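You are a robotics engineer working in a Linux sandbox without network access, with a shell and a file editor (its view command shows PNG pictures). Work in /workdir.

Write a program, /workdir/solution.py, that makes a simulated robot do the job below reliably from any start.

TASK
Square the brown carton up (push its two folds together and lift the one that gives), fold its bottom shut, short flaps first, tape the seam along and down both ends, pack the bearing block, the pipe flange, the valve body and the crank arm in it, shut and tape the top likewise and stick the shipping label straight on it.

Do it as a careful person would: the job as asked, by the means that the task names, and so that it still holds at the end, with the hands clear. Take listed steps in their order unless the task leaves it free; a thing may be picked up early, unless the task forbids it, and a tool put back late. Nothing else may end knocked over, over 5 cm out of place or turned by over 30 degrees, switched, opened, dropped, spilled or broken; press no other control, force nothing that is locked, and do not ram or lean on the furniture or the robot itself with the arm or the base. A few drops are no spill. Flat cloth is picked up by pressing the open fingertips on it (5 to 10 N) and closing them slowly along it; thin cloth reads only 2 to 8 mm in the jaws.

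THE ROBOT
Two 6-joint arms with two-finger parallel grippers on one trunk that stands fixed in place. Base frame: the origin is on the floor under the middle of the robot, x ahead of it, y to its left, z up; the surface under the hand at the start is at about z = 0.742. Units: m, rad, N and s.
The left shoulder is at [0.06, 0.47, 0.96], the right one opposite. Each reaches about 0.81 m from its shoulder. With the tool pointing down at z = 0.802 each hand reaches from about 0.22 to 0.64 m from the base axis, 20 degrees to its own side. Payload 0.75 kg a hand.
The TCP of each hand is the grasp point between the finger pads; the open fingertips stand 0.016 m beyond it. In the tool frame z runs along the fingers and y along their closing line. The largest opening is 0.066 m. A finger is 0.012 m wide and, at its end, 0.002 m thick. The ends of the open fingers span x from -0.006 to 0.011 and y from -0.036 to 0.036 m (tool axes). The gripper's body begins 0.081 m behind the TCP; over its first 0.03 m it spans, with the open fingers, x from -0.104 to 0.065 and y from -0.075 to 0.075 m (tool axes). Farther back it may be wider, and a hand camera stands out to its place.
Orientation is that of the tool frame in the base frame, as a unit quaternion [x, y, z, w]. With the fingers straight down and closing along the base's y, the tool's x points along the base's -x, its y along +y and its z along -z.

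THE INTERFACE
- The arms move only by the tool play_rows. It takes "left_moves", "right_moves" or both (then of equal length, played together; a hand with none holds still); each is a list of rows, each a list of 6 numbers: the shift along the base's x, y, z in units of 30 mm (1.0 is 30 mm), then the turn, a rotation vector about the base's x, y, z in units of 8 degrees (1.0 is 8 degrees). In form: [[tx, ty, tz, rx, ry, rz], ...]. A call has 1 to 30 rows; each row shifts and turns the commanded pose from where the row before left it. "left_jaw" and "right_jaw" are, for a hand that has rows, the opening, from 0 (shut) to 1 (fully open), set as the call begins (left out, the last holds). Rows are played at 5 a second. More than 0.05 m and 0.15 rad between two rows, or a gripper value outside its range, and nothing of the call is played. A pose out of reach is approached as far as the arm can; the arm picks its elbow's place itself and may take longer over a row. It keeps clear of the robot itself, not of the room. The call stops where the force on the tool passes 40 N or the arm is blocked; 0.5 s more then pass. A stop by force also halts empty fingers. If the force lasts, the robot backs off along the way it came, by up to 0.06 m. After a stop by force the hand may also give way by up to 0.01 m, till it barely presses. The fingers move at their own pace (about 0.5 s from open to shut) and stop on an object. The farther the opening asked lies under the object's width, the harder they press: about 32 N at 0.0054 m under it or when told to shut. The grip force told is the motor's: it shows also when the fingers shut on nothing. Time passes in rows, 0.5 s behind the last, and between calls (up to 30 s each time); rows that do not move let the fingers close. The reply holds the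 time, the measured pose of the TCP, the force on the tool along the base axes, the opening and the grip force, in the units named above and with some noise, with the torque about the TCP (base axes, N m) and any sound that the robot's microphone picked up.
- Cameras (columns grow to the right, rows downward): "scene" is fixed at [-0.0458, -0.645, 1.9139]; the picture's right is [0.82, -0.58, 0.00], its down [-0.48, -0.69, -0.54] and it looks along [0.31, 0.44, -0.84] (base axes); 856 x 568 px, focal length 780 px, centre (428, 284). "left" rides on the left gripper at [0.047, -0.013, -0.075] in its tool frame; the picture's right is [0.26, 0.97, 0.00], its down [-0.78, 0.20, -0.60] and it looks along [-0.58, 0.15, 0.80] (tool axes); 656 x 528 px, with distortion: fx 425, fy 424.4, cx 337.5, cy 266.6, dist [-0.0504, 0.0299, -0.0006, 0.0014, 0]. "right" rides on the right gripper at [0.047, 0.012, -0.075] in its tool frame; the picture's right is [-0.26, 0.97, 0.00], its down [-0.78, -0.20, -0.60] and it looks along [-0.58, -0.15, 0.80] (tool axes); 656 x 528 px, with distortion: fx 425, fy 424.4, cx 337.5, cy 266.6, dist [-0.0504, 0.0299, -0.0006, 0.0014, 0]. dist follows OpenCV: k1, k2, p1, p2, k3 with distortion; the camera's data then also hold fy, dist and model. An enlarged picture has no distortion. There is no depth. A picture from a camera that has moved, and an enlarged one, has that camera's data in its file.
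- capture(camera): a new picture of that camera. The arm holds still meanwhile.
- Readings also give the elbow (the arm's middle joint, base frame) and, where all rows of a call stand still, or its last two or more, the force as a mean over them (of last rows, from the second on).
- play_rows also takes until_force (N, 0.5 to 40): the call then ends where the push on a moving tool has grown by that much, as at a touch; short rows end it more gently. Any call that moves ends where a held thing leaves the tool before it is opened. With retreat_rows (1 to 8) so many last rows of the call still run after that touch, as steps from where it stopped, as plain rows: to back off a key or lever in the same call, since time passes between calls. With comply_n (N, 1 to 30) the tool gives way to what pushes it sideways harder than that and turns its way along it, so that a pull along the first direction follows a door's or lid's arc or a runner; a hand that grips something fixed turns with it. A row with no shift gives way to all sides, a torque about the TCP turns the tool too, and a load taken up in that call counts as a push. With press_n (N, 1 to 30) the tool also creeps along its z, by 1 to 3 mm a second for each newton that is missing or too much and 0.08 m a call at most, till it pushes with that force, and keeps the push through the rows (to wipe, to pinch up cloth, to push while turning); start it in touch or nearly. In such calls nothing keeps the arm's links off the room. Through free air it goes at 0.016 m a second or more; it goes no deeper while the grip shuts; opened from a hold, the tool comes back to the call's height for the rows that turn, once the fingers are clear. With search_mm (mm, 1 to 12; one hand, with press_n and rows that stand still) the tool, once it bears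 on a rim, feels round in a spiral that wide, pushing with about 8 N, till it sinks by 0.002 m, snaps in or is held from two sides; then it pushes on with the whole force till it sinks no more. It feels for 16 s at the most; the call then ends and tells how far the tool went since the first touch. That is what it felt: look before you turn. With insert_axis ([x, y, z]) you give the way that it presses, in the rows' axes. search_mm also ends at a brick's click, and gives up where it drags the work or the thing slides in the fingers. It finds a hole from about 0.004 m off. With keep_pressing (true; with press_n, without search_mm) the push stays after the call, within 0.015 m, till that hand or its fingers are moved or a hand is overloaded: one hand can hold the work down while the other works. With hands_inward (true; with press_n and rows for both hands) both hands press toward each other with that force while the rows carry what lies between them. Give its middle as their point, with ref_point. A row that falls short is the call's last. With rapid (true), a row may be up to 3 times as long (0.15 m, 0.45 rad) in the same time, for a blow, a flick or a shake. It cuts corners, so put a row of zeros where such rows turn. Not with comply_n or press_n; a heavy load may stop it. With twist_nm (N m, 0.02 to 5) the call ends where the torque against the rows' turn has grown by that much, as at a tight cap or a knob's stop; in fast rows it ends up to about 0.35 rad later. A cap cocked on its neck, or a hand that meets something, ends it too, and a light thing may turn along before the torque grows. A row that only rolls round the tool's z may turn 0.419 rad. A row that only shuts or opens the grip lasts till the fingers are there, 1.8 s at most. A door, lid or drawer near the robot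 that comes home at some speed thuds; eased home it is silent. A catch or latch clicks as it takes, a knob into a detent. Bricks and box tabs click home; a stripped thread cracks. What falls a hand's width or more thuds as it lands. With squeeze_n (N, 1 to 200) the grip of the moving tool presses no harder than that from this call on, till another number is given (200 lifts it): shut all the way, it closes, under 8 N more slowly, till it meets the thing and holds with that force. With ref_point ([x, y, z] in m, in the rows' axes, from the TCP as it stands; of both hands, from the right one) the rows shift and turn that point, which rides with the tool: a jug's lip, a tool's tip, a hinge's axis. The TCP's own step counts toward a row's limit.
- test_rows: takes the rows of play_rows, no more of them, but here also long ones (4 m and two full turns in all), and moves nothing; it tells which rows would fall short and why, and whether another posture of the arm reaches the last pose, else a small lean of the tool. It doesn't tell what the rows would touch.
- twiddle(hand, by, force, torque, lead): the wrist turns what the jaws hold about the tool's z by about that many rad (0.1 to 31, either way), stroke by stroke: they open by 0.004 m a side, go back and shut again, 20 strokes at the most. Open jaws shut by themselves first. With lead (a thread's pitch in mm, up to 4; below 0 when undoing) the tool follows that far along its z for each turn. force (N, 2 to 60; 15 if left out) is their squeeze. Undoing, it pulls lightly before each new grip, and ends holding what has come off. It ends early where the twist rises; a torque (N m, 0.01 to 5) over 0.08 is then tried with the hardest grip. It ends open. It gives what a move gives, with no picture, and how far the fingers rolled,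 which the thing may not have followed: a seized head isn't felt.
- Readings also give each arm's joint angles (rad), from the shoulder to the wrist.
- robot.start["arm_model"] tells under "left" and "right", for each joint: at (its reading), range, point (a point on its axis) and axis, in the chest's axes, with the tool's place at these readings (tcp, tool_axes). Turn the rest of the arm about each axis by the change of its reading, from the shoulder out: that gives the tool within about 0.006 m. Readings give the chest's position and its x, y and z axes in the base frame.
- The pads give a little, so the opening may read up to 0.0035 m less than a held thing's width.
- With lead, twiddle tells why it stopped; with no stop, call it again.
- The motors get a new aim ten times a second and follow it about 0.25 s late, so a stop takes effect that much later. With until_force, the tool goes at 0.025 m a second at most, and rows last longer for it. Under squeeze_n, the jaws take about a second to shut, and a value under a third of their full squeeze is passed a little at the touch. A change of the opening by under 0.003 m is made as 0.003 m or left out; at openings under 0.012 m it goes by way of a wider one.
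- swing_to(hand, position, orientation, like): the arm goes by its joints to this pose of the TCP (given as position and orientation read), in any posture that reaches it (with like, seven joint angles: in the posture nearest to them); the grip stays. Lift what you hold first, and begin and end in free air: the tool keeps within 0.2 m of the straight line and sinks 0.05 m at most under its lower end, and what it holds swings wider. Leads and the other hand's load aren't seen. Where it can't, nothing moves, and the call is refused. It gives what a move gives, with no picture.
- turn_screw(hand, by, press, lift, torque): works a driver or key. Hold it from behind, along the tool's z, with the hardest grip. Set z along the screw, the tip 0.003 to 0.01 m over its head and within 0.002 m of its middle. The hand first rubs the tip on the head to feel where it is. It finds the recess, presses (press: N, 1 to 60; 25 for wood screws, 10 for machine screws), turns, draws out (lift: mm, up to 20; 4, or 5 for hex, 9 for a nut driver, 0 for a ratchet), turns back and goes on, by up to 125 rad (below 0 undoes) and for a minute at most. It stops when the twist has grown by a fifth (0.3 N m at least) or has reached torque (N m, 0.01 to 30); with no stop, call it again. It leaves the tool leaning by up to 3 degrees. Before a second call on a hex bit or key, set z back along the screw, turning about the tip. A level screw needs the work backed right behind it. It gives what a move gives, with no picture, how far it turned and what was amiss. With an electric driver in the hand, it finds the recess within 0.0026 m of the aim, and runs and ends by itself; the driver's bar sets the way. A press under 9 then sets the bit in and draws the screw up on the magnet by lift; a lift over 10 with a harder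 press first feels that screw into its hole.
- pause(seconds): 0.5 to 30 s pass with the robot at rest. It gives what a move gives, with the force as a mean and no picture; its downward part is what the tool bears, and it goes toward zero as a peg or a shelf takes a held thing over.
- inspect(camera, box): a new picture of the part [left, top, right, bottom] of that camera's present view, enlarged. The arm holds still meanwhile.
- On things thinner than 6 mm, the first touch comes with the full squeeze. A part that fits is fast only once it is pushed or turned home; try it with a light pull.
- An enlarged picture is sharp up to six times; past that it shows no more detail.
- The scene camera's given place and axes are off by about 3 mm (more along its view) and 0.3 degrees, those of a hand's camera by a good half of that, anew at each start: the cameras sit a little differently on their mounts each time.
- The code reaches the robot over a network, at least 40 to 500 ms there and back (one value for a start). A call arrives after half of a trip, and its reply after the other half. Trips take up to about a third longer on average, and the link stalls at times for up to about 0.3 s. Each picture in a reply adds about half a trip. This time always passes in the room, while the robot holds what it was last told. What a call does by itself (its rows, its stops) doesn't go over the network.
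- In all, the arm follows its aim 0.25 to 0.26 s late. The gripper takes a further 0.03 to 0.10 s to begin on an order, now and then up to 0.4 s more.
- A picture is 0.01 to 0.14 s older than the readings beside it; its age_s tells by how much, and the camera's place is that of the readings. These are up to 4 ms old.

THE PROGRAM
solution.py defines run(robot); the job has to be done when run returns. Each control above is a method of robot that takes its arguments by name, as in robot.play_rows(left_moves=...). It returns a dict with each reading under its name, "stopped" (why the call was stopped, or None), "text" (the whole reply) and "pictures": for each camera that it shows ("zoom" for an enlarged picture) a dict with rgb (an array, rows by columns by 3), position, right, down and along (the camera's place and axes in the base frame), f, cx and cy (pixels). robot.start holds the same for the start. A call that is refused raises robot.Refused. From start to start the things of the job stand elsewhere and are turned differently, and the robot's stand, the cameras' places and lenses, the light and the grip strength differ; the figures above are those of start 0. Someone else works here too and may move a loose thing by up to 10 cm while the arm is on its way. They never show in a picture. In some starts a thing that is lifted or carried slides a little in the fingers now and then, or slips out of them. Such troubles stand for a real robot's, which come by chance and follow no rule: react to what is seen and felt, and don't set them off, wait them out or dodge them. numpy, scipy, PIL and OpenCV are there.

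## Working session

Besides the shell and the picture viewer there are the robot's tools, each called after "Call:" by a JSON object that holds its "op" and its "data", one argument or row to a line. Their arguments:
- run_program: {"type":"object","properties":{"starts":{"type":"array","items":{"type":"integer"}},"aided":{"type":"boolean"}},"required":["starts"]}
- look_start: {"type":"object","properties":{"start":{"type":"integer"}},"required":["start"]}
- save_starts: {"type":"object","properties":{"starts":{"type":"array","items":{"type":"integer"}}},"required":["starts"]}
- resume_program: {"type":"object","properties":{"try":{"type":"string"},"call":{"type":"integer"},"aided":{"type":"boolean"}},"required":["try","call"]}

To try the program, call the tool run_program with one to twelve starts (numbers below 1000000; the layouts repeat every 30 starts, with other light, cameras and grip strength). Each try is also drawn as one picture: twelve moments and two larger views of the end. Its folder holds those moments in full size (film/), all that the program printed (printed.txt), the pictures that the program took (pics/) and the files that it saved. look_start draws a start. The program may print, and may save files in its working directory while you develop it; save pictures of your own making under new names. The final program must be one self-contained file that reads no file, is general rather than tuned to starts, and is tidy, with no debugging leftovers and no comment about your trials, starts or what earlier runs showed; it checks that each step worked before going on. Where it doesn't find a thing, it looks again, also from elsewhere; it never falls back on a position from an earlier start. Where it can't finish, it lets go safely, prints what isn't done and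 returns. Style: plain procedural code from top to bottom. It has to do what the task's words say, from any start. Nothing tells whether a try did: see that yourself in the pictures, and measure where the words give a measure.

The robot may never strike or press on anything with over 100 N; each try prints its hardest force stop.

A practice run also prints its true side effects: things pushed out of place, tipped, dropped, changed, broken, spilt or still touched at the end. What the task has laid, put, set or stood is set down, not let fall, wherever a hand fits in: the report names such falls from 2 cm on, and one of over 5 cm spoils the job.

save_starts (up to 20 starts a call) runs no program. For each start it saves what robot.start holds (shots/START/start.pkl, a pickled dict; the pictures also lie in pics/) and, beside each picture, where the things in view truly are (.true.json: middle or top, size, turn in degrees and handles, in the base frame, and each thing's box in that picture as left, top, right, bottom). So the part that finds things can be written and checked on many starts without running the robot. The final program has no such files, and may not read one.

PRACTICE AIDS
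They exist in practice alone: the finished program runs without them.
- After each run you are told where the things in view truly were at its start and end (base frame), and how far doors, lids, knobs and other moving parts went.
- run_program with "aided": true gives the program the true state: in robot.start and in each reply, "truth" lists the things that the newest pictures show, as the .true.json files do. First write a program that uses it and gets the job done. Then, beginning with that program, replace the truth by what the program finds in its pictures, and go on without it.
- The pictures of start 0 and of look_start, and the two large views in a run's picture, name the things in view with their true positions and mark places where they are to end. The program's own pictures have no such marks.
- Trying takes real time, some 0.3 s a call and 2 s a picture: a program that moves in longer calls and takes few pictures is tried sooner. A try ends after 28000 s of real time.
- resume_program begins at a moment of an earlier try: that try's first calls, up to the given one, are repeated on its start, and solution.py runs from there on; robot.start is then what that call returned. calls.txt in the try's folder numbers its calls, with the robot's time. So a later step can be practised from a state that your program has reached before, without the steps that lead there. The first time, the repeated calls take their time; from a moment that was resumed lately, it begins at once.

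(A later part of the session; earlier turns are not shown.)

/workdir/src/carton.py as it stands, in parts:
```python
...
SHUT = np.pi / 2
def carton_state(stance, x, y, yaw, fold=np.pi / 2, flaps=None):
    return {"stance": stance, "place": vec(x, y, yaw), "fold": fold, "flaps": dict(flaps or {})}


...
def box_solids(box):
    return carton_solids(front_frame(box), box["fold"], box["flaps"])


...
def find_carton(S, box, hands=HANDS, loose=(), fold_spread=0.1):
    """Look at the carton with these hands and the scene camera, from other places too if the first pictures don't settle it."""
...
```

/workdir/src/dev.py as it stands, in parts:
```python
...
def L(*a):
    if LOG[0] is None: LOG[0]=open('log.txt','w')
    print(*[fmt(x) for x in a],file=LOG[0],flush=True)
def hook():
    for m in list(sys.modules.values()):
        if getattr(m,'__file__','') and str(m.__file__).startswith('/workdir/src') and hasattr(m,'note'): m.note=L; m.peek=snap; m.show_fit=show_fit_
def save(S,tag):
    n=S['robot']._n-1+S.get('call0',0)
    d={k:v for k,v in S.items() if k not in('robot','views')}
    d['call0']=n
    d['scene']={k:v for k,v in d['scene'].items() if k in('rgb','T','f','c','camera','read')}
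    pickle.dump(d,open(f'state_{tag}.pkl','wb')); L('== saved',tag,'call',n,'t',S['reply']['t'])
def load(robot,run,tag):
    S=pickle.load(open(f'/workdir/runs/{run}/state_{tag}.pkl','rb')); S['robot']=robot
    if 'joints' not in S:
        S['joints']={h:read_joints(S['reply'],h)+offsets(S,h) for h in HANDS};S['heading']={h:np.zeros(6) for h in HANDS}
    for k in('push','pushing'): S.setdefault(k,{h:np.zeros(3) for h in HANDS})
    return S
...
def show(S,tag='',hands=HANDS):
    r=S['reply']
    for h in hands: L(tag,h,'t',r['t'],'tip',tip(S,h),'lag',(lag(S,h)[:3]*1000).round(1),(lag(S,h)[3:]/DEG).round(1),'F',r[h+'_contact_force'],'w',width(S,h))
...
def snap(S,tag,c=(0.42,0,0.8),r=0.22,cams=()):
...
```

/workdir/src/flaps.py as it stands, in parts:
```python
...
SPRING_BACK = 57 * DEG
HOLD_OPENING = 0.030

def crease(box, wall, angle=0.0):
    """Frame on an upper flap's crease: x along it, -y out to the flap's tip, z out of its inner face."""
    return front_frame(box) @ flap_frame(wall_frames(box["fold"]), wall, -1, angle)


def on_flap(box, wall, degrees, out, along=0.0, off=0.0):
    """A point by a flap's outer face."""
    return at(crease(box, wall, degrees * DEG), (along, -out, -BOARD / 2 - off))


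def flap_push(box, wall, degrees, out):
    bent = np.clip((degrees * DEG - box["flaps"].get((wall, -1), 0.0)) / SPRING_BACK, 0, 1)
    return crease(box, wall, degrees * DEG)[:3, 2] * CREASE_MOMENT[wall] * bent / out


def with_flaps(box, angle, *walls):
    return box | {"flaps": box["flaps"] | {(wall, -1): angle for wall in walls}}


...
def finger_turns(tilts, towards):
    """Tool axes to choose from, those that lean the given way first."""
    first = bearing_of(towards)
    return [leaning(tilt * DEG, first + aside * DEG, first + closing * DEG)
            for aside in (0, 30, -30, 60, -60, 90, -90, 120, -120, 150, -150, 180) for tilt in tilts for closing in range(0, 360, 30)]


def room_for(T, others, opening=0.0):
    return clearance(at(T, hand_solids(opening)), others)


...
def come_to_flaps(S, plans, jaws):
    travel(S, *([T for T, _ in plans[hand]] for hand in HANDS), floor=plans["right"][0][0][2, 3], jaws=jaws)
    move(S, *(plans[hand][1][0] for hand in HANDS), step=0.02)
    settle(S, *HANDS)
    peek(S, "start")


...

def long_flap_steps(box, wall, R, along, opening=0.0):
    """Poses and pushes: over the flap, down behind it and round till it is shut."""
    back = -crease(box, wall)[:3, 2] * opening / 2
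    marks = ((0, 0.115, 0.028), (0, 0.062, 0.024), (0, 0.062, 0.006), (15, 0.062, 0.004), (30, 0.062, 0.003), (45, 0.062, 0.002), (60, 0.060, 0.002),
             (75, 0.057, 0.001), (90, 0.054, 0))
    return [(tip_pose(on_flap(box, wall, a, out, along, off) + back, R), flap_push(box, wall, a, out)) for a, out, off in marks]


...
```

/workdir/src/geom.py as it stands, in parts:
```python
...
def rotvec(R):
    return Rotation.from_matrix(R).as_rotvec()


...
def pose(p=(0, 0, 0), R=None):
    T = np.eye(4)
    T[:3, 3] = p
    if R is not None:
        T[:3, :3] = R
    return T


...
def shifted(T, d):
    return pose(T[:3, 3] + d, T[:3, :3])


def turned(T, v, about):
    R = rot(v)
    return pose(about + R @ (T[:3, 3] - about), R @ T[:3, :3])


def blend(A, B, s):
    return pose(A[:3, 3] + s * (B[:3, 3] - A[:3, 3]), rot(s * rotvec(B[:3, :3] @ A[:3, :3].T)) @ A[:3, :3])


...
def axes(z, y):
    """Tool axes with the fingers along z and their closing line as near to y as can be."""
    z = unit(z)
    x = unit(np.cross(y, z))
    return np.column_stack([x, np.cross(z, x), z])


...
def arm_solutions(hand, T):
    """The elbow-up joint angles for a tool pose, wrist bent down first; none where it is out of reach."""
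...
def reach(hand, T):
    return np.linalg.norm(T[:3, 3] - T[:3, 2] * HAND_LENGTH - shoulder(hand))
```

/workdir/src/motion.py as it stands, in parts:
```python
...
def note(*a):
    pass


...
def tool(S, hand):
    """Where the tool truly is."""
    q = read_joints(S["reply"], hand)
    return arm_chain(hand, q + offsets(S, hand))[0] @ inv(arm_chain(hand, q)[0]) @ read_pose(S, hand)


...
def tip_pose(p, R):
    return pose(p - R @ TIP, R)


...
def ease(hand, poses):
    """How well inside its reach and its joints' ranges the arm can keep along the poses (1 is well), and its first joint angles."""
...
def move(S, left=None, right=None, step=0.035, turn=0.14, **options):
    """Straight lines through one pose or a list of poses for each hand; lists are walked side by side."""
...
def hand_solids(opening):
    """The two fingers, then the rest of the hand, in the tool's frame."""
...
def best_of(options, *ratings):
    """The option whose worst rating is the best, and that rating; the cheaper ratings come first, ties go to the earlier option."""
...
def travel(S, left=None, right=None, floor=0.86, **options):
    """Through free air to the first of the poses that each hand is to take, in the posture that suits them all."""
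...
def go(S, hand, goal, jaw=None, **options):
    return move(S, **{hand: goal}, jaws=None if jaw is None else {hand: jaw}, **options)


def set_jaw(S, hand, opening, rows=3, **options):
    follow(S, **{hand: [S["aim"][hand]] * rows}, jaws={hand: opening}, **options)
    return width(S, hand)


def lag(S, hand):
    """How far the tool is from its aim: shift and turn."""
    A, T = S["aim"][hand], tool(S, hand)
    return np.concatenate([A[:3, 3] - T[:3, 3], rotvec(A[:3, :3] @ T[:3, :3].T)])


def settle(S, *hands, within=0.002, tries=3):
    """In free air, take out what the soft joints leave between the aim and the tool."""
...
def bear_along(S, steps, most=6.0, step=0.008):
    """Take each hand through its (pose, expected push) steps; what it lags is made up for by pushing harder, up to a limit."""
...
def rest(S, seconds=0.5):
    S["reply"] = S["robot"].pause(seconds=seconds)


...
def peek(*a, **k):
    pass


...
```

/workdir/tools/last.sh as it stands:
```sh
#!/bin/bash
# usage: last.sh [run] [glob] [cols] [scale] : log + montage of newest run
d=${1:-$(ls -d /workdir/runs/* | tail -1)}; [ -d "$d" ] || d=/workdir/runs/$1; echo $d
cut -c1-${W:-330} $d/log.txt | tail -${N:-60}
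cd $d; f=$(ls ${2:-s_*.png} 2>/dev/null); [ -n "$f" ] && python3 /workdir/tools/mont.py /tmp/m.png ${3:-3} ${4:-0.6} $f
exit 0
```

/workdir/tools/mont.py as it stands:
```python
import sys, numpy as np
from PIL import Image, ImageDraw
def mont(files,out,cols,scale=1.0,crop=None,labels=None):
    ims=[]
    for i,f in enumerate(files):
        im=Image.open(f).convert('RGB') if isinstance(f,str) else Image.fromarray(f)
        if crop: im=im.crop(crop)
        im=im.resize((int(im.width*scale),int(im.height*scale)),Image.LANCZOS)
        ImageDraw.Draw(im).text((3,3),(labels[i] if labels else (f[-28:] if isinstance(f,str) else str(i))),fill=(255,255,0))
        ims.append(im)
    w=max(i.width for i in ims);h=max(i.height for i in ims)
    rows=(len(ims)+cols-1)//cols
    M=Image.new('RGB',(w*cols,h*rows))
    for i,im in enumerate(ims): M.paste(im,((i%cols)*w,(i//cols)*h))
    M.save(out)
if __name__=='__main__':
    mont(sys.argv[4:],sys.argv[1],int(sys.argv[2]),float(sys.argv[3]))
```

View /tmp/m.png

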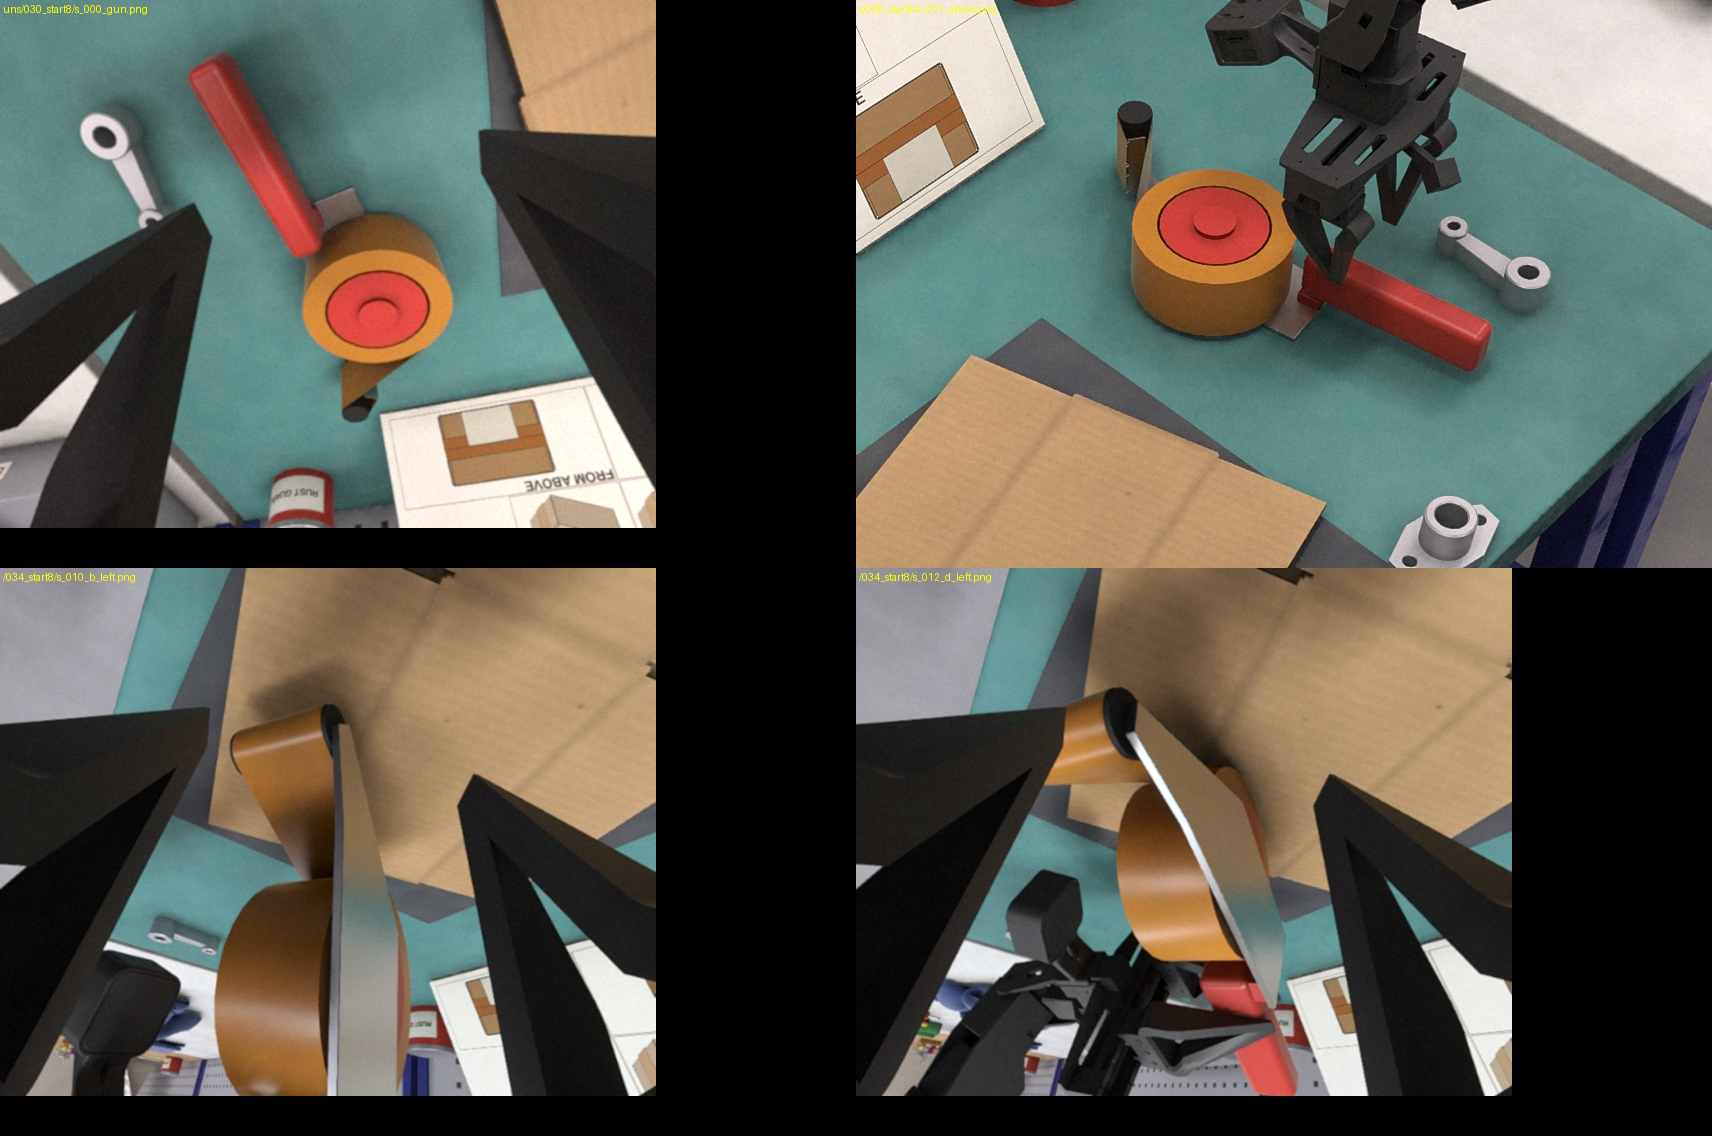

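```bash
cd /workdir; cat > /tmp/t3.py <<'E'
import sys; sys.path[:0]=['/workdir/src','/workdir/tools']
from flaps import *
ROLLER=vec(.1415,-.05,.769)
def gun_pose(p,t,lean):
    R=np.column_stack([-EZ,-t,np.cross(EZ,t)])@rz(-lean)
    return pose(p-R@ROLLER,R)
def path(x,y,yaw,top):
    t=-vec(np.cos(yaw-np.pi/2),np.sin(yaw-np.pi/2),0);c=vec(x,y,top)
    return [gun_pose(c+a*t+h*EZ,t,l*DEG) for a,h,l in ((-.14,.03,0),(-.126,-.05,0),(-.126,0.012,-5),(-.05,.012,-15),(.05,.012,-30),(.125,.012,-48),(.126,-.05,-48),(.13,-.05,-20))]
for (x,y) in ((.36,-.04),(.395,-.04),(.395,-.08)):
  print('place',x,y)
  for yaw in (40,50,60,70,80,90):
    row=[]
    for tilt in (-12,0,15,30,45,60):
        Hd=pose((-0.058,-0.018,0.766),ry(-tilt*DEG)@axes(-EZ,EY))
        e=[]
        for top in (.923,.85):
            P=[T@Hd for T in path(x,y,yaw*DEG,top)]
            P=[blend(a,b,s) for a,b in zip(P,P[1:]) for s in (0,.5)]+P[-1:]
            qs=[arm_solutions('right',T) for T in P]
            if any(not q for q in qs): e.append('   out of reach      ');continue
            qs=np.unwrap(np.array([q[0] for q in qs]),axis=0)/DEG
            e.append('%4d..%4d,%3d,%4d..%4d'%(qs[:,3].min(),qs[:,3].max(),qs[:,4].min(),qs[:,5].min(),qs[:,5].max())+' %5.2f'%ease('right',P)[0])
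        print(yaw,tilt,' | '.join(e))
E
python3 /tmp/t3.py | awk 'NR<=74'
```

```text
place 0.36 -0.04
40 -12  170.. 235, 42, -97..   8 -1.74 |  172.. 229, 56, -87..   5 -1.57
40 0  162.. 256, 22,-116..  15 -2.36 |  169.. 249, 36,-103..   8 -2.15
40 15   61.. 278,  1,-137.. 117 -2.98 |  149.. 272, 12,-124..  27 -2.81
40 30  -70..  14, 13, 164.. 237 -1.82 |  -72.. 110,  3,  67.. 251 -2.21
40 45    out of reach       |    out of reach      
40 60    out of reach       |    out of reach      
50 -12  150.. 221, 43, -84..  26 -1.36 |  155.. 216, 56, -75..  18 -1.20
50 0  132.. 245, 24,-104..  43 -2.05 |  145.. 237, 39, -91..  27 -1.81
50 15  -95.. 118,  2,  54.. 268 -2.70 |  111.. 264, 13,-113..  61 -2.57
50 30  -74..  45, 21, 127.. 237 -1.81 |  -79..  83, 10,  88.. 254 -2.30
50 45  -61..  17, 40, 154.. 218 -1.26 |  -63..  24, 28, 146.. 229 -1.57
50 60    out of reach       |    out of reach      
60 -12  135.. 206, 44, -70..  40 -0.92 |  141.. 202, 57, -63..  30 -0.80
60 0  115.. 232, 25, -91..  59 -1.66 |  127.. 223, 40, -78..  42 -1.41
60 15   75.. 263,  6,-119..  97 -2.56 |   96.. 253, 15,-103..  72 -2.26
60 30  -80..  54, 23, 114.. 236 -1.78 |  -87..  75,  9,  90.. 258 -2.40
60 45  -64..  26, 47, 141.. 217 -1.24 |  -67..  33, 33, 131.. 229 -1.59
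60 60  -55..  13, 69, 152.. 205 -0.90 |  -55..  15, 55, 149.. 215 -1.16
70 -12  123.. 188, 46, -55..  52 -0.41 |  129.. 187, 60, -53..  41 -0.37
70 0  104.. 214, 27, -76..  69 -1.16 |  114.. 207, 42, -66..  54 -0.94
70 15   73.. 253,  6,-110..  98 -2.27 |   87.. 239, 17, -91..  79 -1.86
70 30  -88..  56, 20, 108.. 239 -1.85 |  -99..  69,  6,  91.. 265 -2.59
70 45  -67..  31, 42, 131.. 221 -1.34 |  -74..  37, 30, 122.. 234 -1.71
70 60    out of reach       |  -58..  19, 52, 139.. 219 -1.30
80 -12  114.. 170, 49, -42..  63  0.12 |  119.. 171, 65, -45..  52  0.09
80 0   96.. 191, 32, -57..  78 -0.47 |  104.. 188, 46, -53..  64 -0.39
80 15   71.. 238,  8, -99.. 100 -1.83 |   80.. 221, 21, -78..  85 -1.33
80 30  -98..  56, 11, 106.. 245 -2.03 | -130..  65,  6,  90.. 291 -3.35
80 45    out of reach       |  -83..  39, 22, 116.. 240 -1.88
80 60    out of reach       |    out of reach      
90 -12  107.. 150, 55, -33..  74  0.67 |  111.. 152, 70, -41..  63  0.62
90 0   91.. 165, 36, -38..  87  0.26 |   97.. 167, 53, -43..  73  0.19
90 15   69.. 207, 14, -73.. 106 -0.95 |   75.. 195, 28, -59..  91 -0.60
90 30    out of reach       |   54.. 243,  9,-101.. 110 -1.99
90 45    out of reach       |    out of reach      
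90 60    out of reach       |    out of reach      
place 0.395 -0.04
40 -12  165.. 231, 41, -94..  12 -1.64 |  168.. 225, 54, -84..   8 -1.46
40 0  154.. 254, 23,-115..  23 -2.30 |  163.. 246, 35,-102..  13 -2.07
40 15  -88.. 146,  2,  30.. 261 -2.49 |  135.. 271, 13,-124..  41 -2.78
40 30  -69..  23, 15, 153.. 234 -1.73 |  -73..  83,  6,  92.. 249 -2.14
40 45    out of reach       |    out of reach      
40 60    out of reach       |    out of reach      
50 -12  146.. 216, 42, -79..  30 -1.21 |  151.. 211, 54, -71..  22 -1.06
50 0  126.. 242, 23,-101..  49 -1.94 |  140.. 233, 37, -88..  32 -1.69
50 15  -98.. 110,  4,  62.. 268 -2.71 |  104.. 261, 13,-112..  67 -2.50
50 30  -75..  46, 24, 125.. 234 -1.71 |  -80..  75, 12,  94.. 252 -2.23
50 45  -61..  19, 43, 152.. 214 -1.14 |  -63..  25, 31, 144.. 225 -1.45
50 60    out of reach       |    out of reach      
60 -12  131.. 199, 43, -64..  45 -0.72 |  137.. 196, 56, -59..  34 -0.63
60 0  110.. 226, 25, -87..  64 -1.49 |  123.. 217, 39, -75..  47 -1.24
60 15   72.. 261,  4,-118.. 100 -2.49 |   91.. 249, 16,-101..  77 -2.14
60 30  -81..  52, 24, 115.. 234 -1.73 |  -90..  70, 11,  94.. 256 -2.35
60 45  -64..  26, 48, 140.. 215 -1.19 |  -69..  33, 34, 131.. 227 -1.52
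60 60    out of reach       |  -55..  15, 58, 147.. 213 -1.11
70 -12  119.. 180, 46, -48..  57 -0.18 |  125.. 180, 60, -48..  46 -0.17
70 0  100.. 205, 28, -69..  74 -0.90 |  110.. 199, 41, -61..  59 -0.72
70 15   70.. 248,  6,-107.. 102 -2.13 |   83.. 232, 19, -88..  84 -1.67
70 30  -90..  54, 18, 111.. 239 -1.86 | -103..  65,  6,  95.. 265 -2.62
70 45    out of reach       |  -76..  36, 28, 123.. 233 -1.70
70 60    out of reach       |    out of reach      
80 -12  111.. 162, 50, -38..  69  0.34 |  116.. 164, 64, -42..  58  0.29
80 0   93.. 179, 33, -47..  84 -0.14 |  100.. 179, 47, -47..  70 -0.14
80 15   68.. 227, 11, -91.. 106 -1.53 |   77.. 211, 23, -71..  90 -1.05
80 30 -102..  54,  8, 108.. 247 -2.08 | -166..  62,  1,  84.. 324 -4.29
80 45    out of reach       |    out of reach      
80 60    out of reach       |    out of reach      
90 -12  104.. 143, 58, -28..  82  0.43 |  108.. 145, 69, -38..  70  0.72
90 0   87.. 155, 39, -32..  96  0.22 |   93.. 159, 55, -40..  81  0.44
90 15    out of reach       |   72.. 181, 30, -49..  99 -0.19
90 30    out of reach       |    out of reach      
90 45    out of reach       |    out of reach      
90 60    out of reach       |    out of reach      
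```

```bash
cd /workdir
python3 - <<'E'
s=open('src/flaps.py').read()
i=s.index('def long_flap_steps')
s=s[:i]+'''def long_flap_steps(box, wall, R, marks, ahead=0.0):
    """Poses and pushes for marks of angle, distance from the crease, place along it and gap."""
    shift, sense = crease(box, wall)[:3, 2] * ahead, 1 if wall == "front" else -1
    return [(tip_pose(on_flap(box, wall, a, out, sense * along, off) + shift, R), flap_push(box, wall, a, out)) for a, out, along, off in marks]


def plan_long_flaps(box):
    """The left jaws straddle their flap, so that they end with a finger on each; the right flap goes down ahead of them."""
    length, across = crease(box, "front")[:3, 0], crease(box, "back")[:3, 2]
    marks = [(0, 0.115, -0.062, 0.018), (0, 0.060, -0.062, 0.018)] + [
        (a, 0.060 - a / 45000, -0.062, 0.002 + a / 45000) for a in (0, 14, 28, 40, 40, 40, 42, 58, 74, 90)]
    options = [long_flap_steps(box, "back", axes(np.sin(tilt * DEG) * length - np.cos(tilt * DEG) * EZ, s * across), marks, HOLD_OPENING / 2)
               for tilt in (45, 37, 53, 30) for s in (1, -1)]
    left, a = best_of(options, lambda steps: ease("left", [T for T, _ in steps[::2]])[0] / 0.6)
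    marks = [(0, 0.115, -0.058, 0.028), (0, 0.060, -0.058, 0.024), (0, 0.060, -0.058, 0.006), (14, 0.060, -0.058, 0.004), (28, 0.060, -0.058, 0.003),
             (40, 0.058, -0.055, 0.003), (57, 0.054, -0.042, 0.002), (74, 0.050, -0.028, 0.001)] + [(90, 0.045, -0.018, 0.0)] * 4
    options = [long_flap_steps(box, "front", R, marks) for R in finger_turns((36, 48), -across)[:120]]
    right, b = best_of(options, lambda steps: ease("right", [T for T, _ in steps[::4]])[0] / 0.6,
                       *(lambda steps, k=k: room_for(steps[k][0], at(left[k][0], hand_solids(HOLD_OPENING))) / 0.025 for k in (11, 5)),
                       lambda steps: room_for(steps[1][0], box_solids(box)) / 0.012)
    note("long", a, b, left[0][0][:3, 2], right[0][0][:3, 2], right[0][0][:3, 1])
    return {"left": left, "right": right}, min(a, b)


def fold_long_flaps(S, box):
    """Both hands fold a long flap each; the left one stays, holding both."""
    plans, _ = plan_long_flaps(box)
    come_to_flaps(S, plans, {"left": HOLD_OPENING, "right": 0.0})
    bear_along(S, {hand: plans[hand][2:] for hand in HANDS}, most=4.0)
    peek(S, "90")
    S["push"] = {"left": -13 * EZ, "right": np.zeros(3)}
    move(S, [S["aim"]["left"]] * 3, S["aim"]["right"])
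    go(S, "right", shifted(S["aim"]["right"], 0.06 * EZ - 0.04 * S["aim"]["right"][:3, 2]), step=0.015)
    peek(S, "held")
'''
s=s.replace("HOLD_OPENING = 0.030","HOLD_OPENING = 0.040")
open('src/flaps.py','w').write(s)
E
cat > src/gun.py <<'E'
from flaps import *

# ---------------------------------------------------------------- the tape gun

# The gun's frame lies in the middle of its outline as it lies on the bench: x from the handle to the roller, z out of the hub.
GUN_Z = 0.769
ROLLER, ROLLER_RADIUS = vec(0.1415, -0.050, 0.0), 0.012
GRIP = vec(-0.050, -0.018, -0.002)


def gun_grip(tilt):
    """The tool in the gun's frame, once the gun has swung down in the jaws by this much."""
    return pose(GRIP, ry(-tilt) @ axes(-EZ, -EY))


def gun_pose(roller, way, lean):
    """The gun with its roller at a point and rolling a way; its handle trails by the lean."""
    R = np.column_stack([-EZ, -way, np.cross(EZ, way)]) @ rz(-lean)
    return pose(roller - R @ ROLLER, R)


def gun_pickup(G):
    """The grip on the lying gun, askew as little as the wrist allows."""
    options = [G @ turned(turned(gun_grip(tilt * DEG), EX * roll * DEG, GRIP), -EZ * yaw * DEG, GRIP)
               for roll, yaw in sorted(((r, y) for r in range(-12, 13, 2) for y in range(0, 13, 2)), key=lambda a: abs(a[0]) + 1.2 * a[1]) for tilt in (0, 8, -8)]
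    return best_of(options, lambda T: ease("right", [T])[0] / 0.3)
E
cat > /tmp/t4.py <<'E'
import sys; sys.path[:0]=['/workdir/src','/workdir/tools']
from gun import *
import pickle,flaps
flaps.note=lambda *a:print('   ',*[np.round(x,2) if not isinstance(x,str) else x for x in a])
print(plan_long_flaps(with_flaps(carton_state('bottom up',.394,-.015,53*DEG),SHUT,'left','right'))[1])
Ls=pickle.load(open('tools/layouts.pkl','rb'))
for k,d in Ls.items():
    g=d.get('red tape gun')
    if not g: continue
    G=pose((*g['centre'][:2],GUN_Z),rz(g['yaw']*DEG))
    T,sc=gun_pickup(G)
    q0=arm_solutions('right',G@gun_grip(0))[0]/DEG
    print(k,g['centre'][:2],g['yaw'],q0[3:].round(),round(sc,2),(arm_solutions('right',T)[0][3:]/DEG).round(),(rotvec((inv(G)@T)[:3,:3]@gun_grip(0)[:3,:3].T)/DEG).round())
E
python3 /tmp/t4.py
```

```text
    long 1.0 1.0 [ 0.56 -0.43 -0.71] [ 0.07  0.58 -0.81] [0.1  0.8  0.59]
1.0
26 [0.552, -0.399] 2.0 [   0.   48. -175.] 1.0 [ -12.   37. -164.] [-6. -8.  0.]
```

```bash
cd /workdir; python3 - <<'E'
import pickle,collections
Ls=pickle.load(open('tools/layouts.pkl','rb'))
print(collections.Counter(n for d in Ls.values() for n in d if 'carton' not in n))
E
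sed -i "s/g=d.get('red tape gun')/g=([v for n,v in d.items() if 'gun' in n]+[None])[0]/" /tmp/t4.py; python3 /tmp/t4.py
```

```text
Counter({'bearing block': 30, 'pipe flange': 30, 'crank arm': 30, 'shipping label': 30, 'label feeder': 29, 'valve body': 27, 'leaflet': 1, 'red tape gun': 1})
    long 1.0 1.0 [ 0.56 -0.43 -0.71] [ 0.07  0.58 -0.81] [0.1  0.8  0.59]
1.0
26 [0.552, -0.399] 2.0 [   0.   48. -175.] 1.0 [ -12.   37. -164.] [-6. -8.  0.]
```

```bash
cd /workdir; cat > solution.py <<'E'
import sys; sys.path[:0]=['/workdir/src','/workdir/tools']
from gun import *
from dev import *
import time
hook()
def run(robot):
    S=load(robot,'041_start8','short')
    box=S['box']
    import carton,flaps; carton.peek=lambda *a:None
    def pk(S,tag): snap(S,tag,c=(0.4,-0.02,0.88),r=0.16)
    flaps.peek=pk
    fold_long_flaps(S,box)
    box=find_carton(S,with_flaps(box,SHUT,*WALLS),hands=['right'])
    save(S,'long')
    G=pose((.54,-.381,GUN_Z),rz(7*DEG))
    T,sc=gun_pickup(G);L(sc,arm_solutions('right',T)[0]/DEG)
    travel(S,right=[shifted(T,0.08*EZ),T],jaws={'right':0.055})
    go(S,'right',shifted(T,0.03*EZ));settle(S,'right')
    go(S,'right',T,step=0.01)
    L('w',set_jaw(S,'right',0,5))
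    def gk(tag,c):
        rr=snap(S,tag,c=c,r=0.17);L([t for t in rr['truth'] if 'gun' in t['name']]);show(S,tag,['right']);L(tool(S,'right'),S['reply']['right_joint angles'])
    gk('grip',(0.5,-0.38,0.8))
    U=pose(T[:3,3]+vec(0,0,0.24),rz(-25*DEG)@G[:3,:3]@gun_grip(0)[:3,:3])
    S['push']['right']=3*EZ
    go(S,'right',blend(T,U,0.5),step=0.012);gk('half',(0.5,-0.38,0.85))
    go(S,'right',U,step=0.012);rest(S);gk('up',(0.5,-0.38,0.92))
    save(S,'gun')
E
```

```text
(no output)
```

Call:
{"op": "resume_program", "data": {
  "try": "041_start8",
  "call": 182,
  "aided": true
}}

```text
start 8: the program ran to its end; ended at 342 s after 36 calls; force stops 0; side effects: ct box back bottom is still touched; ct box front bottom is still touched; ct gun is still touched; picture: runs/042_start8/film.png
truly, at the start (base frame, m): brown carton middle [0.447, 0.015, 0.744], turned -75.0 degrees; bearing block middle [0.4, 0.297, 0.754], turned 110.0 degrees; brown carton inside top [0.404, 0.003, 0.82], turned -75.0 degrees; pipe flange middle [0.323, -0.298, 0.757], turned 79.0 degrees; valve body middle [0.474, 0.313, 0.757], turned -98.0 degrees; crank arm middle [0.445, -0.506, 0.752], turned -4.0 degrees; shipping label middle [0.586, 0.265, 0.815], turned -107.0 degrees; brown carton back bottom flap middle [0.4, -0.153, 0.753], turned to 0.0 degrees (shut 90.0, open 0.0); brown carton front bottom flap middle [0.361, -0.008, 0.744], turned to 0.0 degrees (shut 90.0, open 0.0); brown carton left wall middle [0.438, 0.049, 0.75], turned to 2.0 degrees (shut 90.0, open 0.0); brown carton left bottom flap middle [0.356, 0.027, 0.75], turned to 0.0 degrees (shut 90.0, open 0.0); brown carton back wall middle [0.485, -0.13, 0.753], turned to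 178.0 degrees (shut 90.0, open 0.0); brown carton left top flap middle [0.52, 0.07, 0.75], turned to 0.0 degrees (shut 90.0, open 0.0); label feeder middle [0.611, 0.258, 0.777], turned -107.0 degrees; brown carton front top flap middle [0.533, 0.037, 0.744], turned to 0.0 degrees (shut 90.0, open 0.0); brown carton back top flap middle [0.571, -0.107, 0.753], turned to 0.0 degrees (shut 90.0, open 0.0)
truly, at the end (base frame, m): brown carton middle [0.435, 0.051, 0.868], turned 156.0 degrees; bearing block middle [0.4, 0.297, 0.754], turned 110.0 degrees; brown carton inside top [0.403, -0.019, 0.913], turned 156.0 degrees; pipe flange middle [0.323, -0.298, 0.757], turned 79.0 degrees; valve body middle [0.474, 0.313, 0.757], turned -98.0 degrees; crank arm middle [0.445, -0.506, 0.752], turned -4.0 degrees; shipping label middle [0.586, 0.265, 0.815], turned -107.0 degrees; brown carton right bottom flap middle [0.339, 0.012, 0.915], turned to 90.1 degrees (shut 90.0, open 0.0); brown carton right wall middle [0.304, 0.026, 0.868], turned to 92.4 degrees (shut 90.0, open 0.0); red tape gun middle [0.542, -0.396, 0.962], turned -16.0 degrees; brown carton front bottom flap middle [0.419, 0.017, 0.919], turned to 90.3 degrees (shut 90.0, open 0.0); brown carton back bottom flap middle [0.393, -0.056, 0.919], turned to 90.3 degrees (shut 90.0, open 0.0); brown carton back wall middle [0.377, -0.091, 0.868], turned to 87.6 degrees (shut 90.0, open 0.0); brown carton right top flap middle [0.304, 0.026, 0.783], turned to 0.2 degrees (shut 90.0, open 0.0); brown carton left bottom flap middle [0.472, -0.052, 0.915], turned to 90.0 degrees (shut 90.0, open 0.0); brown carton front top flap middle [0.433, 0.049, 0.78], turned to 4.3 degrees (shut 90.0, open 0.0)
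truly, parts that move: brown carton back bottom flap turns from 90 (shut) to 0 (open) degrees: 0 at the start, -1.4 to 90.3 on the way, 90.3 at the end; brown carton front bottom flap turns from 90 (shut) to 0 (open) degrees: 0 at the start, -0.9 to 90.3 on the way, 90.3 at the end; brown carton left wall turns from 90 (shut) to 0 (open) degrees: 2 at the start, 2 to 92.4 on the way, 92.4 at the end; brown carton left bottom flap turns from 90 (shut) to 0 (open) degrees: 0 at the start, 0 to 139.2 on the way, 90 at the end; brown carton back wall turns from 90 (shut) to 0 (open) degrees: 178 at the start, 87.6 to 178 on the way, 87.6 at the end; brown carton left top flap turns from 90 (shut) to 0 (open) degrees: 0 at the start, -0.2 to 0 on the way, -0.2 at the end; brown carton front top flap turns from 90 (shut) to 0 (open) degrees: 0 at the start, 0 to 7.6 on the way, 4.3 at the end; brown carton back top flap turns from 90 (shut) to 0 (open) degrees: 0 at the start, -1.1 to 1.6 on the way, 0.5 at the end
```

```bash
cd /workdir; W=260 N=80 tools/last.sh "" "s_*.png" 3 0.55
```

```text
/workdir/runs/042_start8
long 1.0 1.0 [0.5665, -0.4232, -0.7071] [0.0692, 0.5837, -0.809] [0.0953, 0.8034, 0.5878]
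start carton [0.439, 0.048, 0.868] 143.0 90 ftf=6.4 kbf=-1.4 kw=92.1 lbf=83.4 rbf=82.9 rw=87.9
bear left 0 [0.0, 0.0, 0.0] [-0.6443, 1.01, -0.2608]
bear right 0 [0.0, 0.0, 0.0] [0.0559, -0.1261, 3.004]
bear left 1 [-0.9898, -0.6044, -0.2881] [-6.0632, -4.9359, -1.1571]
bear right 1 [0.5709, 0.6841, 0.4342] [-0.3626, 1.4827, 3.3461]
bear left 2 [-2.2417, -1.9192, -1.4942] [-6.1253, -4.5919, -1.3307]
bear right 2 [1.0977, 1.6448, 0.2929] [-1.0781, 1.7667, 2.9819]
bear left 3 [-3.2421, -2.806, -2.9814] [-0.4849, -0.5172, 1.2272]
bear right 3 [1.3272, 2.3279, -0.2497] [1.2925, -0.5766, 2.3765]
bear left 4 [-3.3583, -2.7855, -2.776] [3.6424, 2.741, 2.0553]
bear right 4 [1.5175, 2.2999, -1.9847] [8.5159, -5.7955, 1.8746]
bear left 5 [-3.0707, -2.3759, -2.3333] [6.3774, 6.6454, 0.4496]
bear right 5 [1.4004, 0.2825, -2.6208] [9.4454, -5.881, 1.0419]
bear left 6 [-2.6879, -1.4266, -2.3075] [5.8969, 5.8442, -1.7262]
bear right 6 [1.3092, -1.7596, -3.3001] [5.1607, -3.887, -1.2376]
bear left 7 [-2.1381, -0.6772, -4.357] [2.7552, 4.3073, -4.9116]
bear right 7 [1.8028, -2.1951, -3.6282] [4.9863, -3.9024, -0.9474]
bear left 8 [-1.232, 0.8146, -5.9373] [-0.9898, -2.8585, -0.44]
bear right 8 [2.0719, -2.467, -4.0735] [4.7924, -4.1053, -0.949]
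bear left 9 [-0.2311, 1.2405, -6.4619] [-1.8142, -3.1166, -1.8141]
bear right 9 [2.21, -2.7169, -4.512] [4.6925, -4.1078, -0.953]
90 carton [0.434, 0.051, 0.868] 156.0 90 fbf=89.4 kbf=90.3 ktf=1 kw=87.6 lbf=90 lw=92.4 rbf=90 rw=92.4
held carton [0.435, 0.051, 0.868] 156.0 90 fbf=90.3 ftf=4.3 kbf=90.3 kw=87.6 lbf=90 rbf=90 rw=92.4
carton fit [0.4099, -0.0229] 65.2968 92.7053 [] 0.9818
== saved long call 206 t 322.6
1.0 [12.4908, 31.7415, 105.6899, -14.7647, 36.1964, -163.6144]
w 0.0227
grip carton [0.435, 0.051, 0.868] 156.0 90 fbf=90.3 ftf=4.3 kbf=90.3 kw=87.6 lbf=90 lw=92.4 rbf=90 rw=92.4
[{'name': 'red tape gun', 'centre': [0.541, -0.38, 0.769], 'size': [0.307, 0.125, 0.058], 'yaw': 7.0, 'tilt': 0, 'foot_top_z': [0.74, 0.798], 'handles': [[0.45, -0.407, 0.769]]}]
grip right t 335.3 tip [0.4974, -0.406, 0.7527] lag [1.5, -0.3, -0.8] [-0.2, -0.1, 0.3] F [-0.4, -0.1, 5.6] w 0.0227
[[0.9815, 0.1153, 0.1528, 0.4911], [0.1338, -0.984, -0.1173, -0.4046], [0.1369, 0.1356, -0.9813, 0.7678], [0.0, 0.0, 0.0, 1.0]] [0.206, 0.55, 0.0, 1.854, -0.206, 0.641, -2.857]
half carton [0.435, 0.051, 0.868] 156.0 90 fbf=90.3 ftf=4.3 kbf=90.3 kw=87.6 lbf=90 lw=92.4 rbf=90.1 rw=92.4
[{'name': 'red tape gun', 'centre': [0.543, -0.388, 0.85], 'size': [0.307, 0.125, 0.058], 'yaw': -7.0, 'tilt': 38, 'foot_top_z': [0.73, 0.97], 'handles': [[0.468, -0.396, 0.907]]}]
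half right t 338.2 tip [0.4984, -0.4035, 0.8671] lag [-0.8, -2.7, 4.3] [-0.6, -0.2, -0.3] F [-0.3, 0.1, -11.1] w 0.0217
[[0.9937, -0.0891, 0.0679, 0.4933], [-0.0853, -0.9947, -0.0575, -0.4023], [0.0727, 0.0514, -0.996, 0.8827], [0.0, 0.0, 0.0, 1.0]] [0.173, 0.36, 0.0, 1.695, -0.03, 1.047, -2.836]
up carton [0.435, 0.051, 0.868] 156.0 90 fbf=90.3 ftf=4.3 kbf=90.3 kw=87.6 lbf=90 lw=92.4 rbf=90.1 rw=92.4
[{'name': 'red tape gun', 'centre': [0.542, -0.396, 0.962], 'size': [0.307, 0.125, 0.058], 'yaw': -16.0, 'tilt': 48, 'foot_top_z': [0.829, 1.096], 'handles': [[0.477, -0.395, 1.031]]}]
up right t 342.1 tip [0.4996, -0.4037, 0.9867] lag [-3.3, -2.1, 4.3] [-1.2, -0.4, -0.5] F [0.2, 0.3, -9.6] w 0.0217
[[0.9537, -0.3005, -0.0077, 0.4959], [-0.3003, -0.9536, 0.0212, -0.4028], [-0.0137, -0.0179, -0.9997, 1.0027], [0.0, 0.0, 0.0, 1.0]] [0.129, 0.293, 0.0, 1.374, 0.073, 1.492, -2.702]
== saved gun call 218 t 342.1
```

View /tmp/m.png

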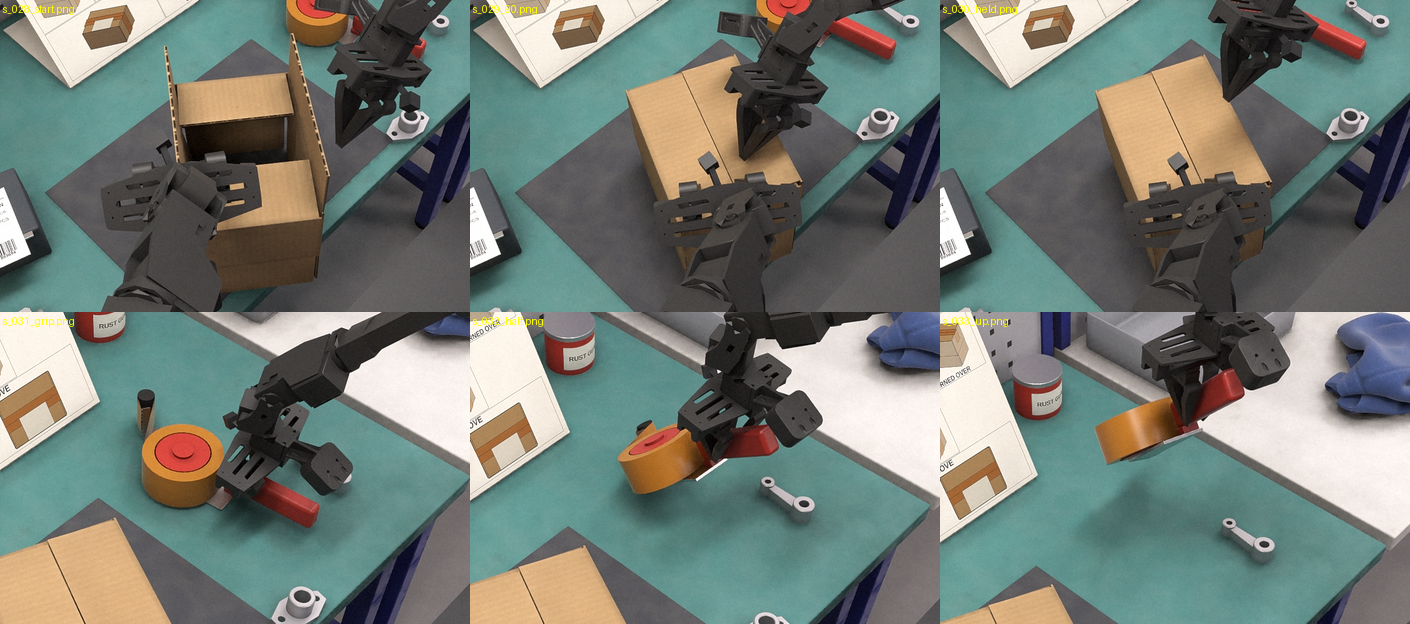

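```bash
cd /workdir
cat > solution.py <<'E'
import sys; sys.path[:0]=['/workdir/src','/workdir/tools']
from gun import *
from dev import *
import time
hook()
def run(robot):
    S=load(robot,'042_start8','gun')
    box=S['box']
    T=tool(S,'right')
    G=T@inv(gun_grip(48*DEG));L(G[:3,3],at(G,(-.0936,-.0157,0)))
    G[:3,3]=(0.542,-0.396,0.962)
    Hd=inv(G)@T;L(Hd);S['Hd']=Hd
    way=-crease(box,'front')[:3,0];c=vec(*box['place'][:2],0.921)
    def P(a,h,l): return gun_pose(c+a*way+h*EZ,way,l*DEG)@Hd
    def gk(tag,p,r=0.13):
        rr=snap(S,tag,c=p,r=r)
        g=[t for t in rr['truth'] if 'tape' in t['name']]
        Gm=tool(S,'right')@inv(Hd);ro=at(Gm,ROLLER)-c
        L('   ',[(t['name'],t['centre'],t.get('tilt')) for t in g],'model',Gm[:3,3],'roller',ro@way,ro@np.cross(EZ,way),ro[2],'lag',lag(S,'right')[:3]*1000,S['reply']['right_contact_force'],[l for l in S['reply']['text'].split('\n') if 'sound' in l or 'hear' in l])
    poses=[P(-.15,.04,0),P(-.145,-.045,0),P(-.1255,-.045,0),P(-.1255,0,-5),P(0,.012,-20),P(.1255,0,-48),P(.1255,-.05,-48)]
    L(ease('right',poses),[reach('right',T) for T in poses])
    travel(S,right=poses,floor=1.1)
    gk('over',c-0.08*way+0.05*EZ,0.2)
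    go(S,'right',poses[1],step=0.015);settle(S,'right')
    gk('beside',c-0.1*way)
    save(S,'beside')
    S['push']['right']=3*EZ+5*way
    go(S,'right',[poses[2]]*2,step=0.004)
    gk('press',c-0.1*way)
    go(S,'right',P(-.1255,-0.005,-3),step=0.006)
    gk('corner',c-0.1*way)
    S['push']['right']=1*EZ+3*way
    go(S,'right',P(-.1135-.008,0.008,-5),step=0.004)
    S['push']['right']=-3*EZ+1*way
    go(S,'right',[P(-.11,0.012,-5),P(-.07,0.012,-8)],step=0.006)
    gk('top',c-0.1*way)
    go(S,'right',P(-.02,0.012,-8),step=0.006)
    gk('mid',c-0.08*way)
    save(S,'mid')
E
```

```text
(no output)
```

Call:
{"op": "resume_program", "data": {
  "try": "042_start8",
  "call": 218,
  "aided": true
}}

```text
start 8: the program ran to its end; ended at 362 s after 16 calls; force stops 0; side effects: ct box back bottom is still touched; ct box front bottom is still touched; ct gun is still touched; picture: runs/043_start8/film.png
truly, at the start (base frame, m): brown carton middle [0.447, 0.015, 0.744], turned -75.0 degrees; bearing block middle [0.4, 0.297, 0.754], turned 110.0 degrees; brown carton inside top [0.404, 0.003, 0.82], turned -75.0 degrees; pipe flange middle [0.323, -0.298, 0.757], turned 79.0 degrees; valve body middle [0.474, 0.313, 0.757], turned -98.0 degrees; crank arm middle [0.445, -0.506, 0.752], turned -4.0 degrees; shipping label middle [0.586, 0.265, 0.815], turned -107.0 degrees; brown carton back bottom flap middle [0.4, -0.153, 0.753], turned to 0.0 degrees (shut 90.0, open 0.0); brown carton front bottom flap middle [0.361, -0.008, 0.744], turned to 0.0 degrees (shut 90.0, open 0.0); brown carton left wall middle [0.438, 0.049, 0.75], turned to 2.0 degrees (shut 90.0, open 0.0); brown carton left bottom flap middle [0.356, 0.027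, 0.75], turned to 0.0 degrees (shut 90.0, open 0.0); brown carton back wall middle [0.485, -0.13, 0.753], turned to 178.0 degrees (shut 90.0, open 0.0); brown carton left top flap middle [0.52, 0.07, 0.75], turned to 0.0 degrees (shut 90.0, open 0.0); label feeder middle [0.611, 0.258, 0.777], turned -107.0 degrees; brown carton front top flap middle [0.533, 0.037, 0.744], turned to 0.0 degrees (shut 90.0, open 0.0); brown carton back top flap middle [0.571, -0.107, 0.753], turned to 0.0 degrees (shut 90.0, open 0.0)
truly, at the end (base frame, m): brown carton middle [0.435, 0.051, 0.868], turned 156.0 degrees; bearing block middle [0.4, 0.297, 0.754], turned 110.0 degrees; brown carton inside top [0.403, -0.018, 0.913], turned 156.0 degrees; pipe flange middle [0.323, -0.298, 0.757], turned 79.0 degrees; valve body middle [0.474, 0.313, 0.757], turned -98.0 degrees; crank arm middle [0.445, -0.506, 0.752], turned -4.0 degrees; shipping label middle [0.586, 0.265, 0.815], turned -107.0 degrees; brown carton right bottom flap middle [0.339, 0.012, 0.915], turned to 90.1 degrees (shut 90.0, open 0.0); brown carton right wall middle [0.304, 0.026, 0.868], turned to 92.4 degrees (shut 90.0, open 0.0); red tape gun middle [0.485, -0.078, 1.081], turned 4.0 degrees; brown carton front bottom flap middle [0.419, 0.017, 0.919], turned to 90.3 degrees (shut 90.0, open 0.0); brown carton back bottom flap middle [0.393, -0.056, 0.919], turned to 90.3 degrees (shut 90.0, open 0.0); brown carton back wall middle [0.377, -0.091, 0.868], turned to 87.6 degrees (shut 90.0, open 0.0); brown carton right top flap middle [0.304, 0.026, 0.783], turned to 0.2 degrees (shut 90.0, open 0.0); brown carton left bottom flap middle [0.472, -0.052, 0.915], turned to 90.0 degrees (shut 90.0, open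 0.0); brown carton front top flap middle [0.434, 0.049, 0.78], turned to 4.4 degrees (shut 90.0, open 0.0)
truly, parts that move: brown carton back bottom flap turns from 90 (shut) to 0 (open) degrees: 0 at the start, -1.4 to 90.3 on the way, 90.3 at the end; brown carton front bottom flap turns from 90 (shut) to 0 (open) degrees: 0 at the start, -0.9 to 90.3 on the way, 90.3 at the end; brown carton left wall turns from 90 (shut) to 0 (open) degrees: 2 at the start, 2 to 92.4 on the way, 92.4 at the end; brown carton left bottom flap turns from 90 (shut) to 0 (open) degrees: 0 at the start, 0 to 90 on the way, 90 at the end; brown carton back wall turns from 90 (shut) to 0 (open) degrees: 178 at the start, 87.6 to 178 on the way, 87.6 at the end; brown carton left top flap turns from 90 (shut) to 0 (open) degrees: 0 at the start, 0 to 0 on the way, 0 at the end; brown carton front top flap turns from 90 (shut) to 0 (open) degrees: 0 at the start, 0 to 8.3 on the way, 4.4 at the end; brown carton back top flap turns from 90 (shut) to 0 (open) degrees: 0 at the start, -0.2 to 1.6 on the way, 0.6 at the end
```

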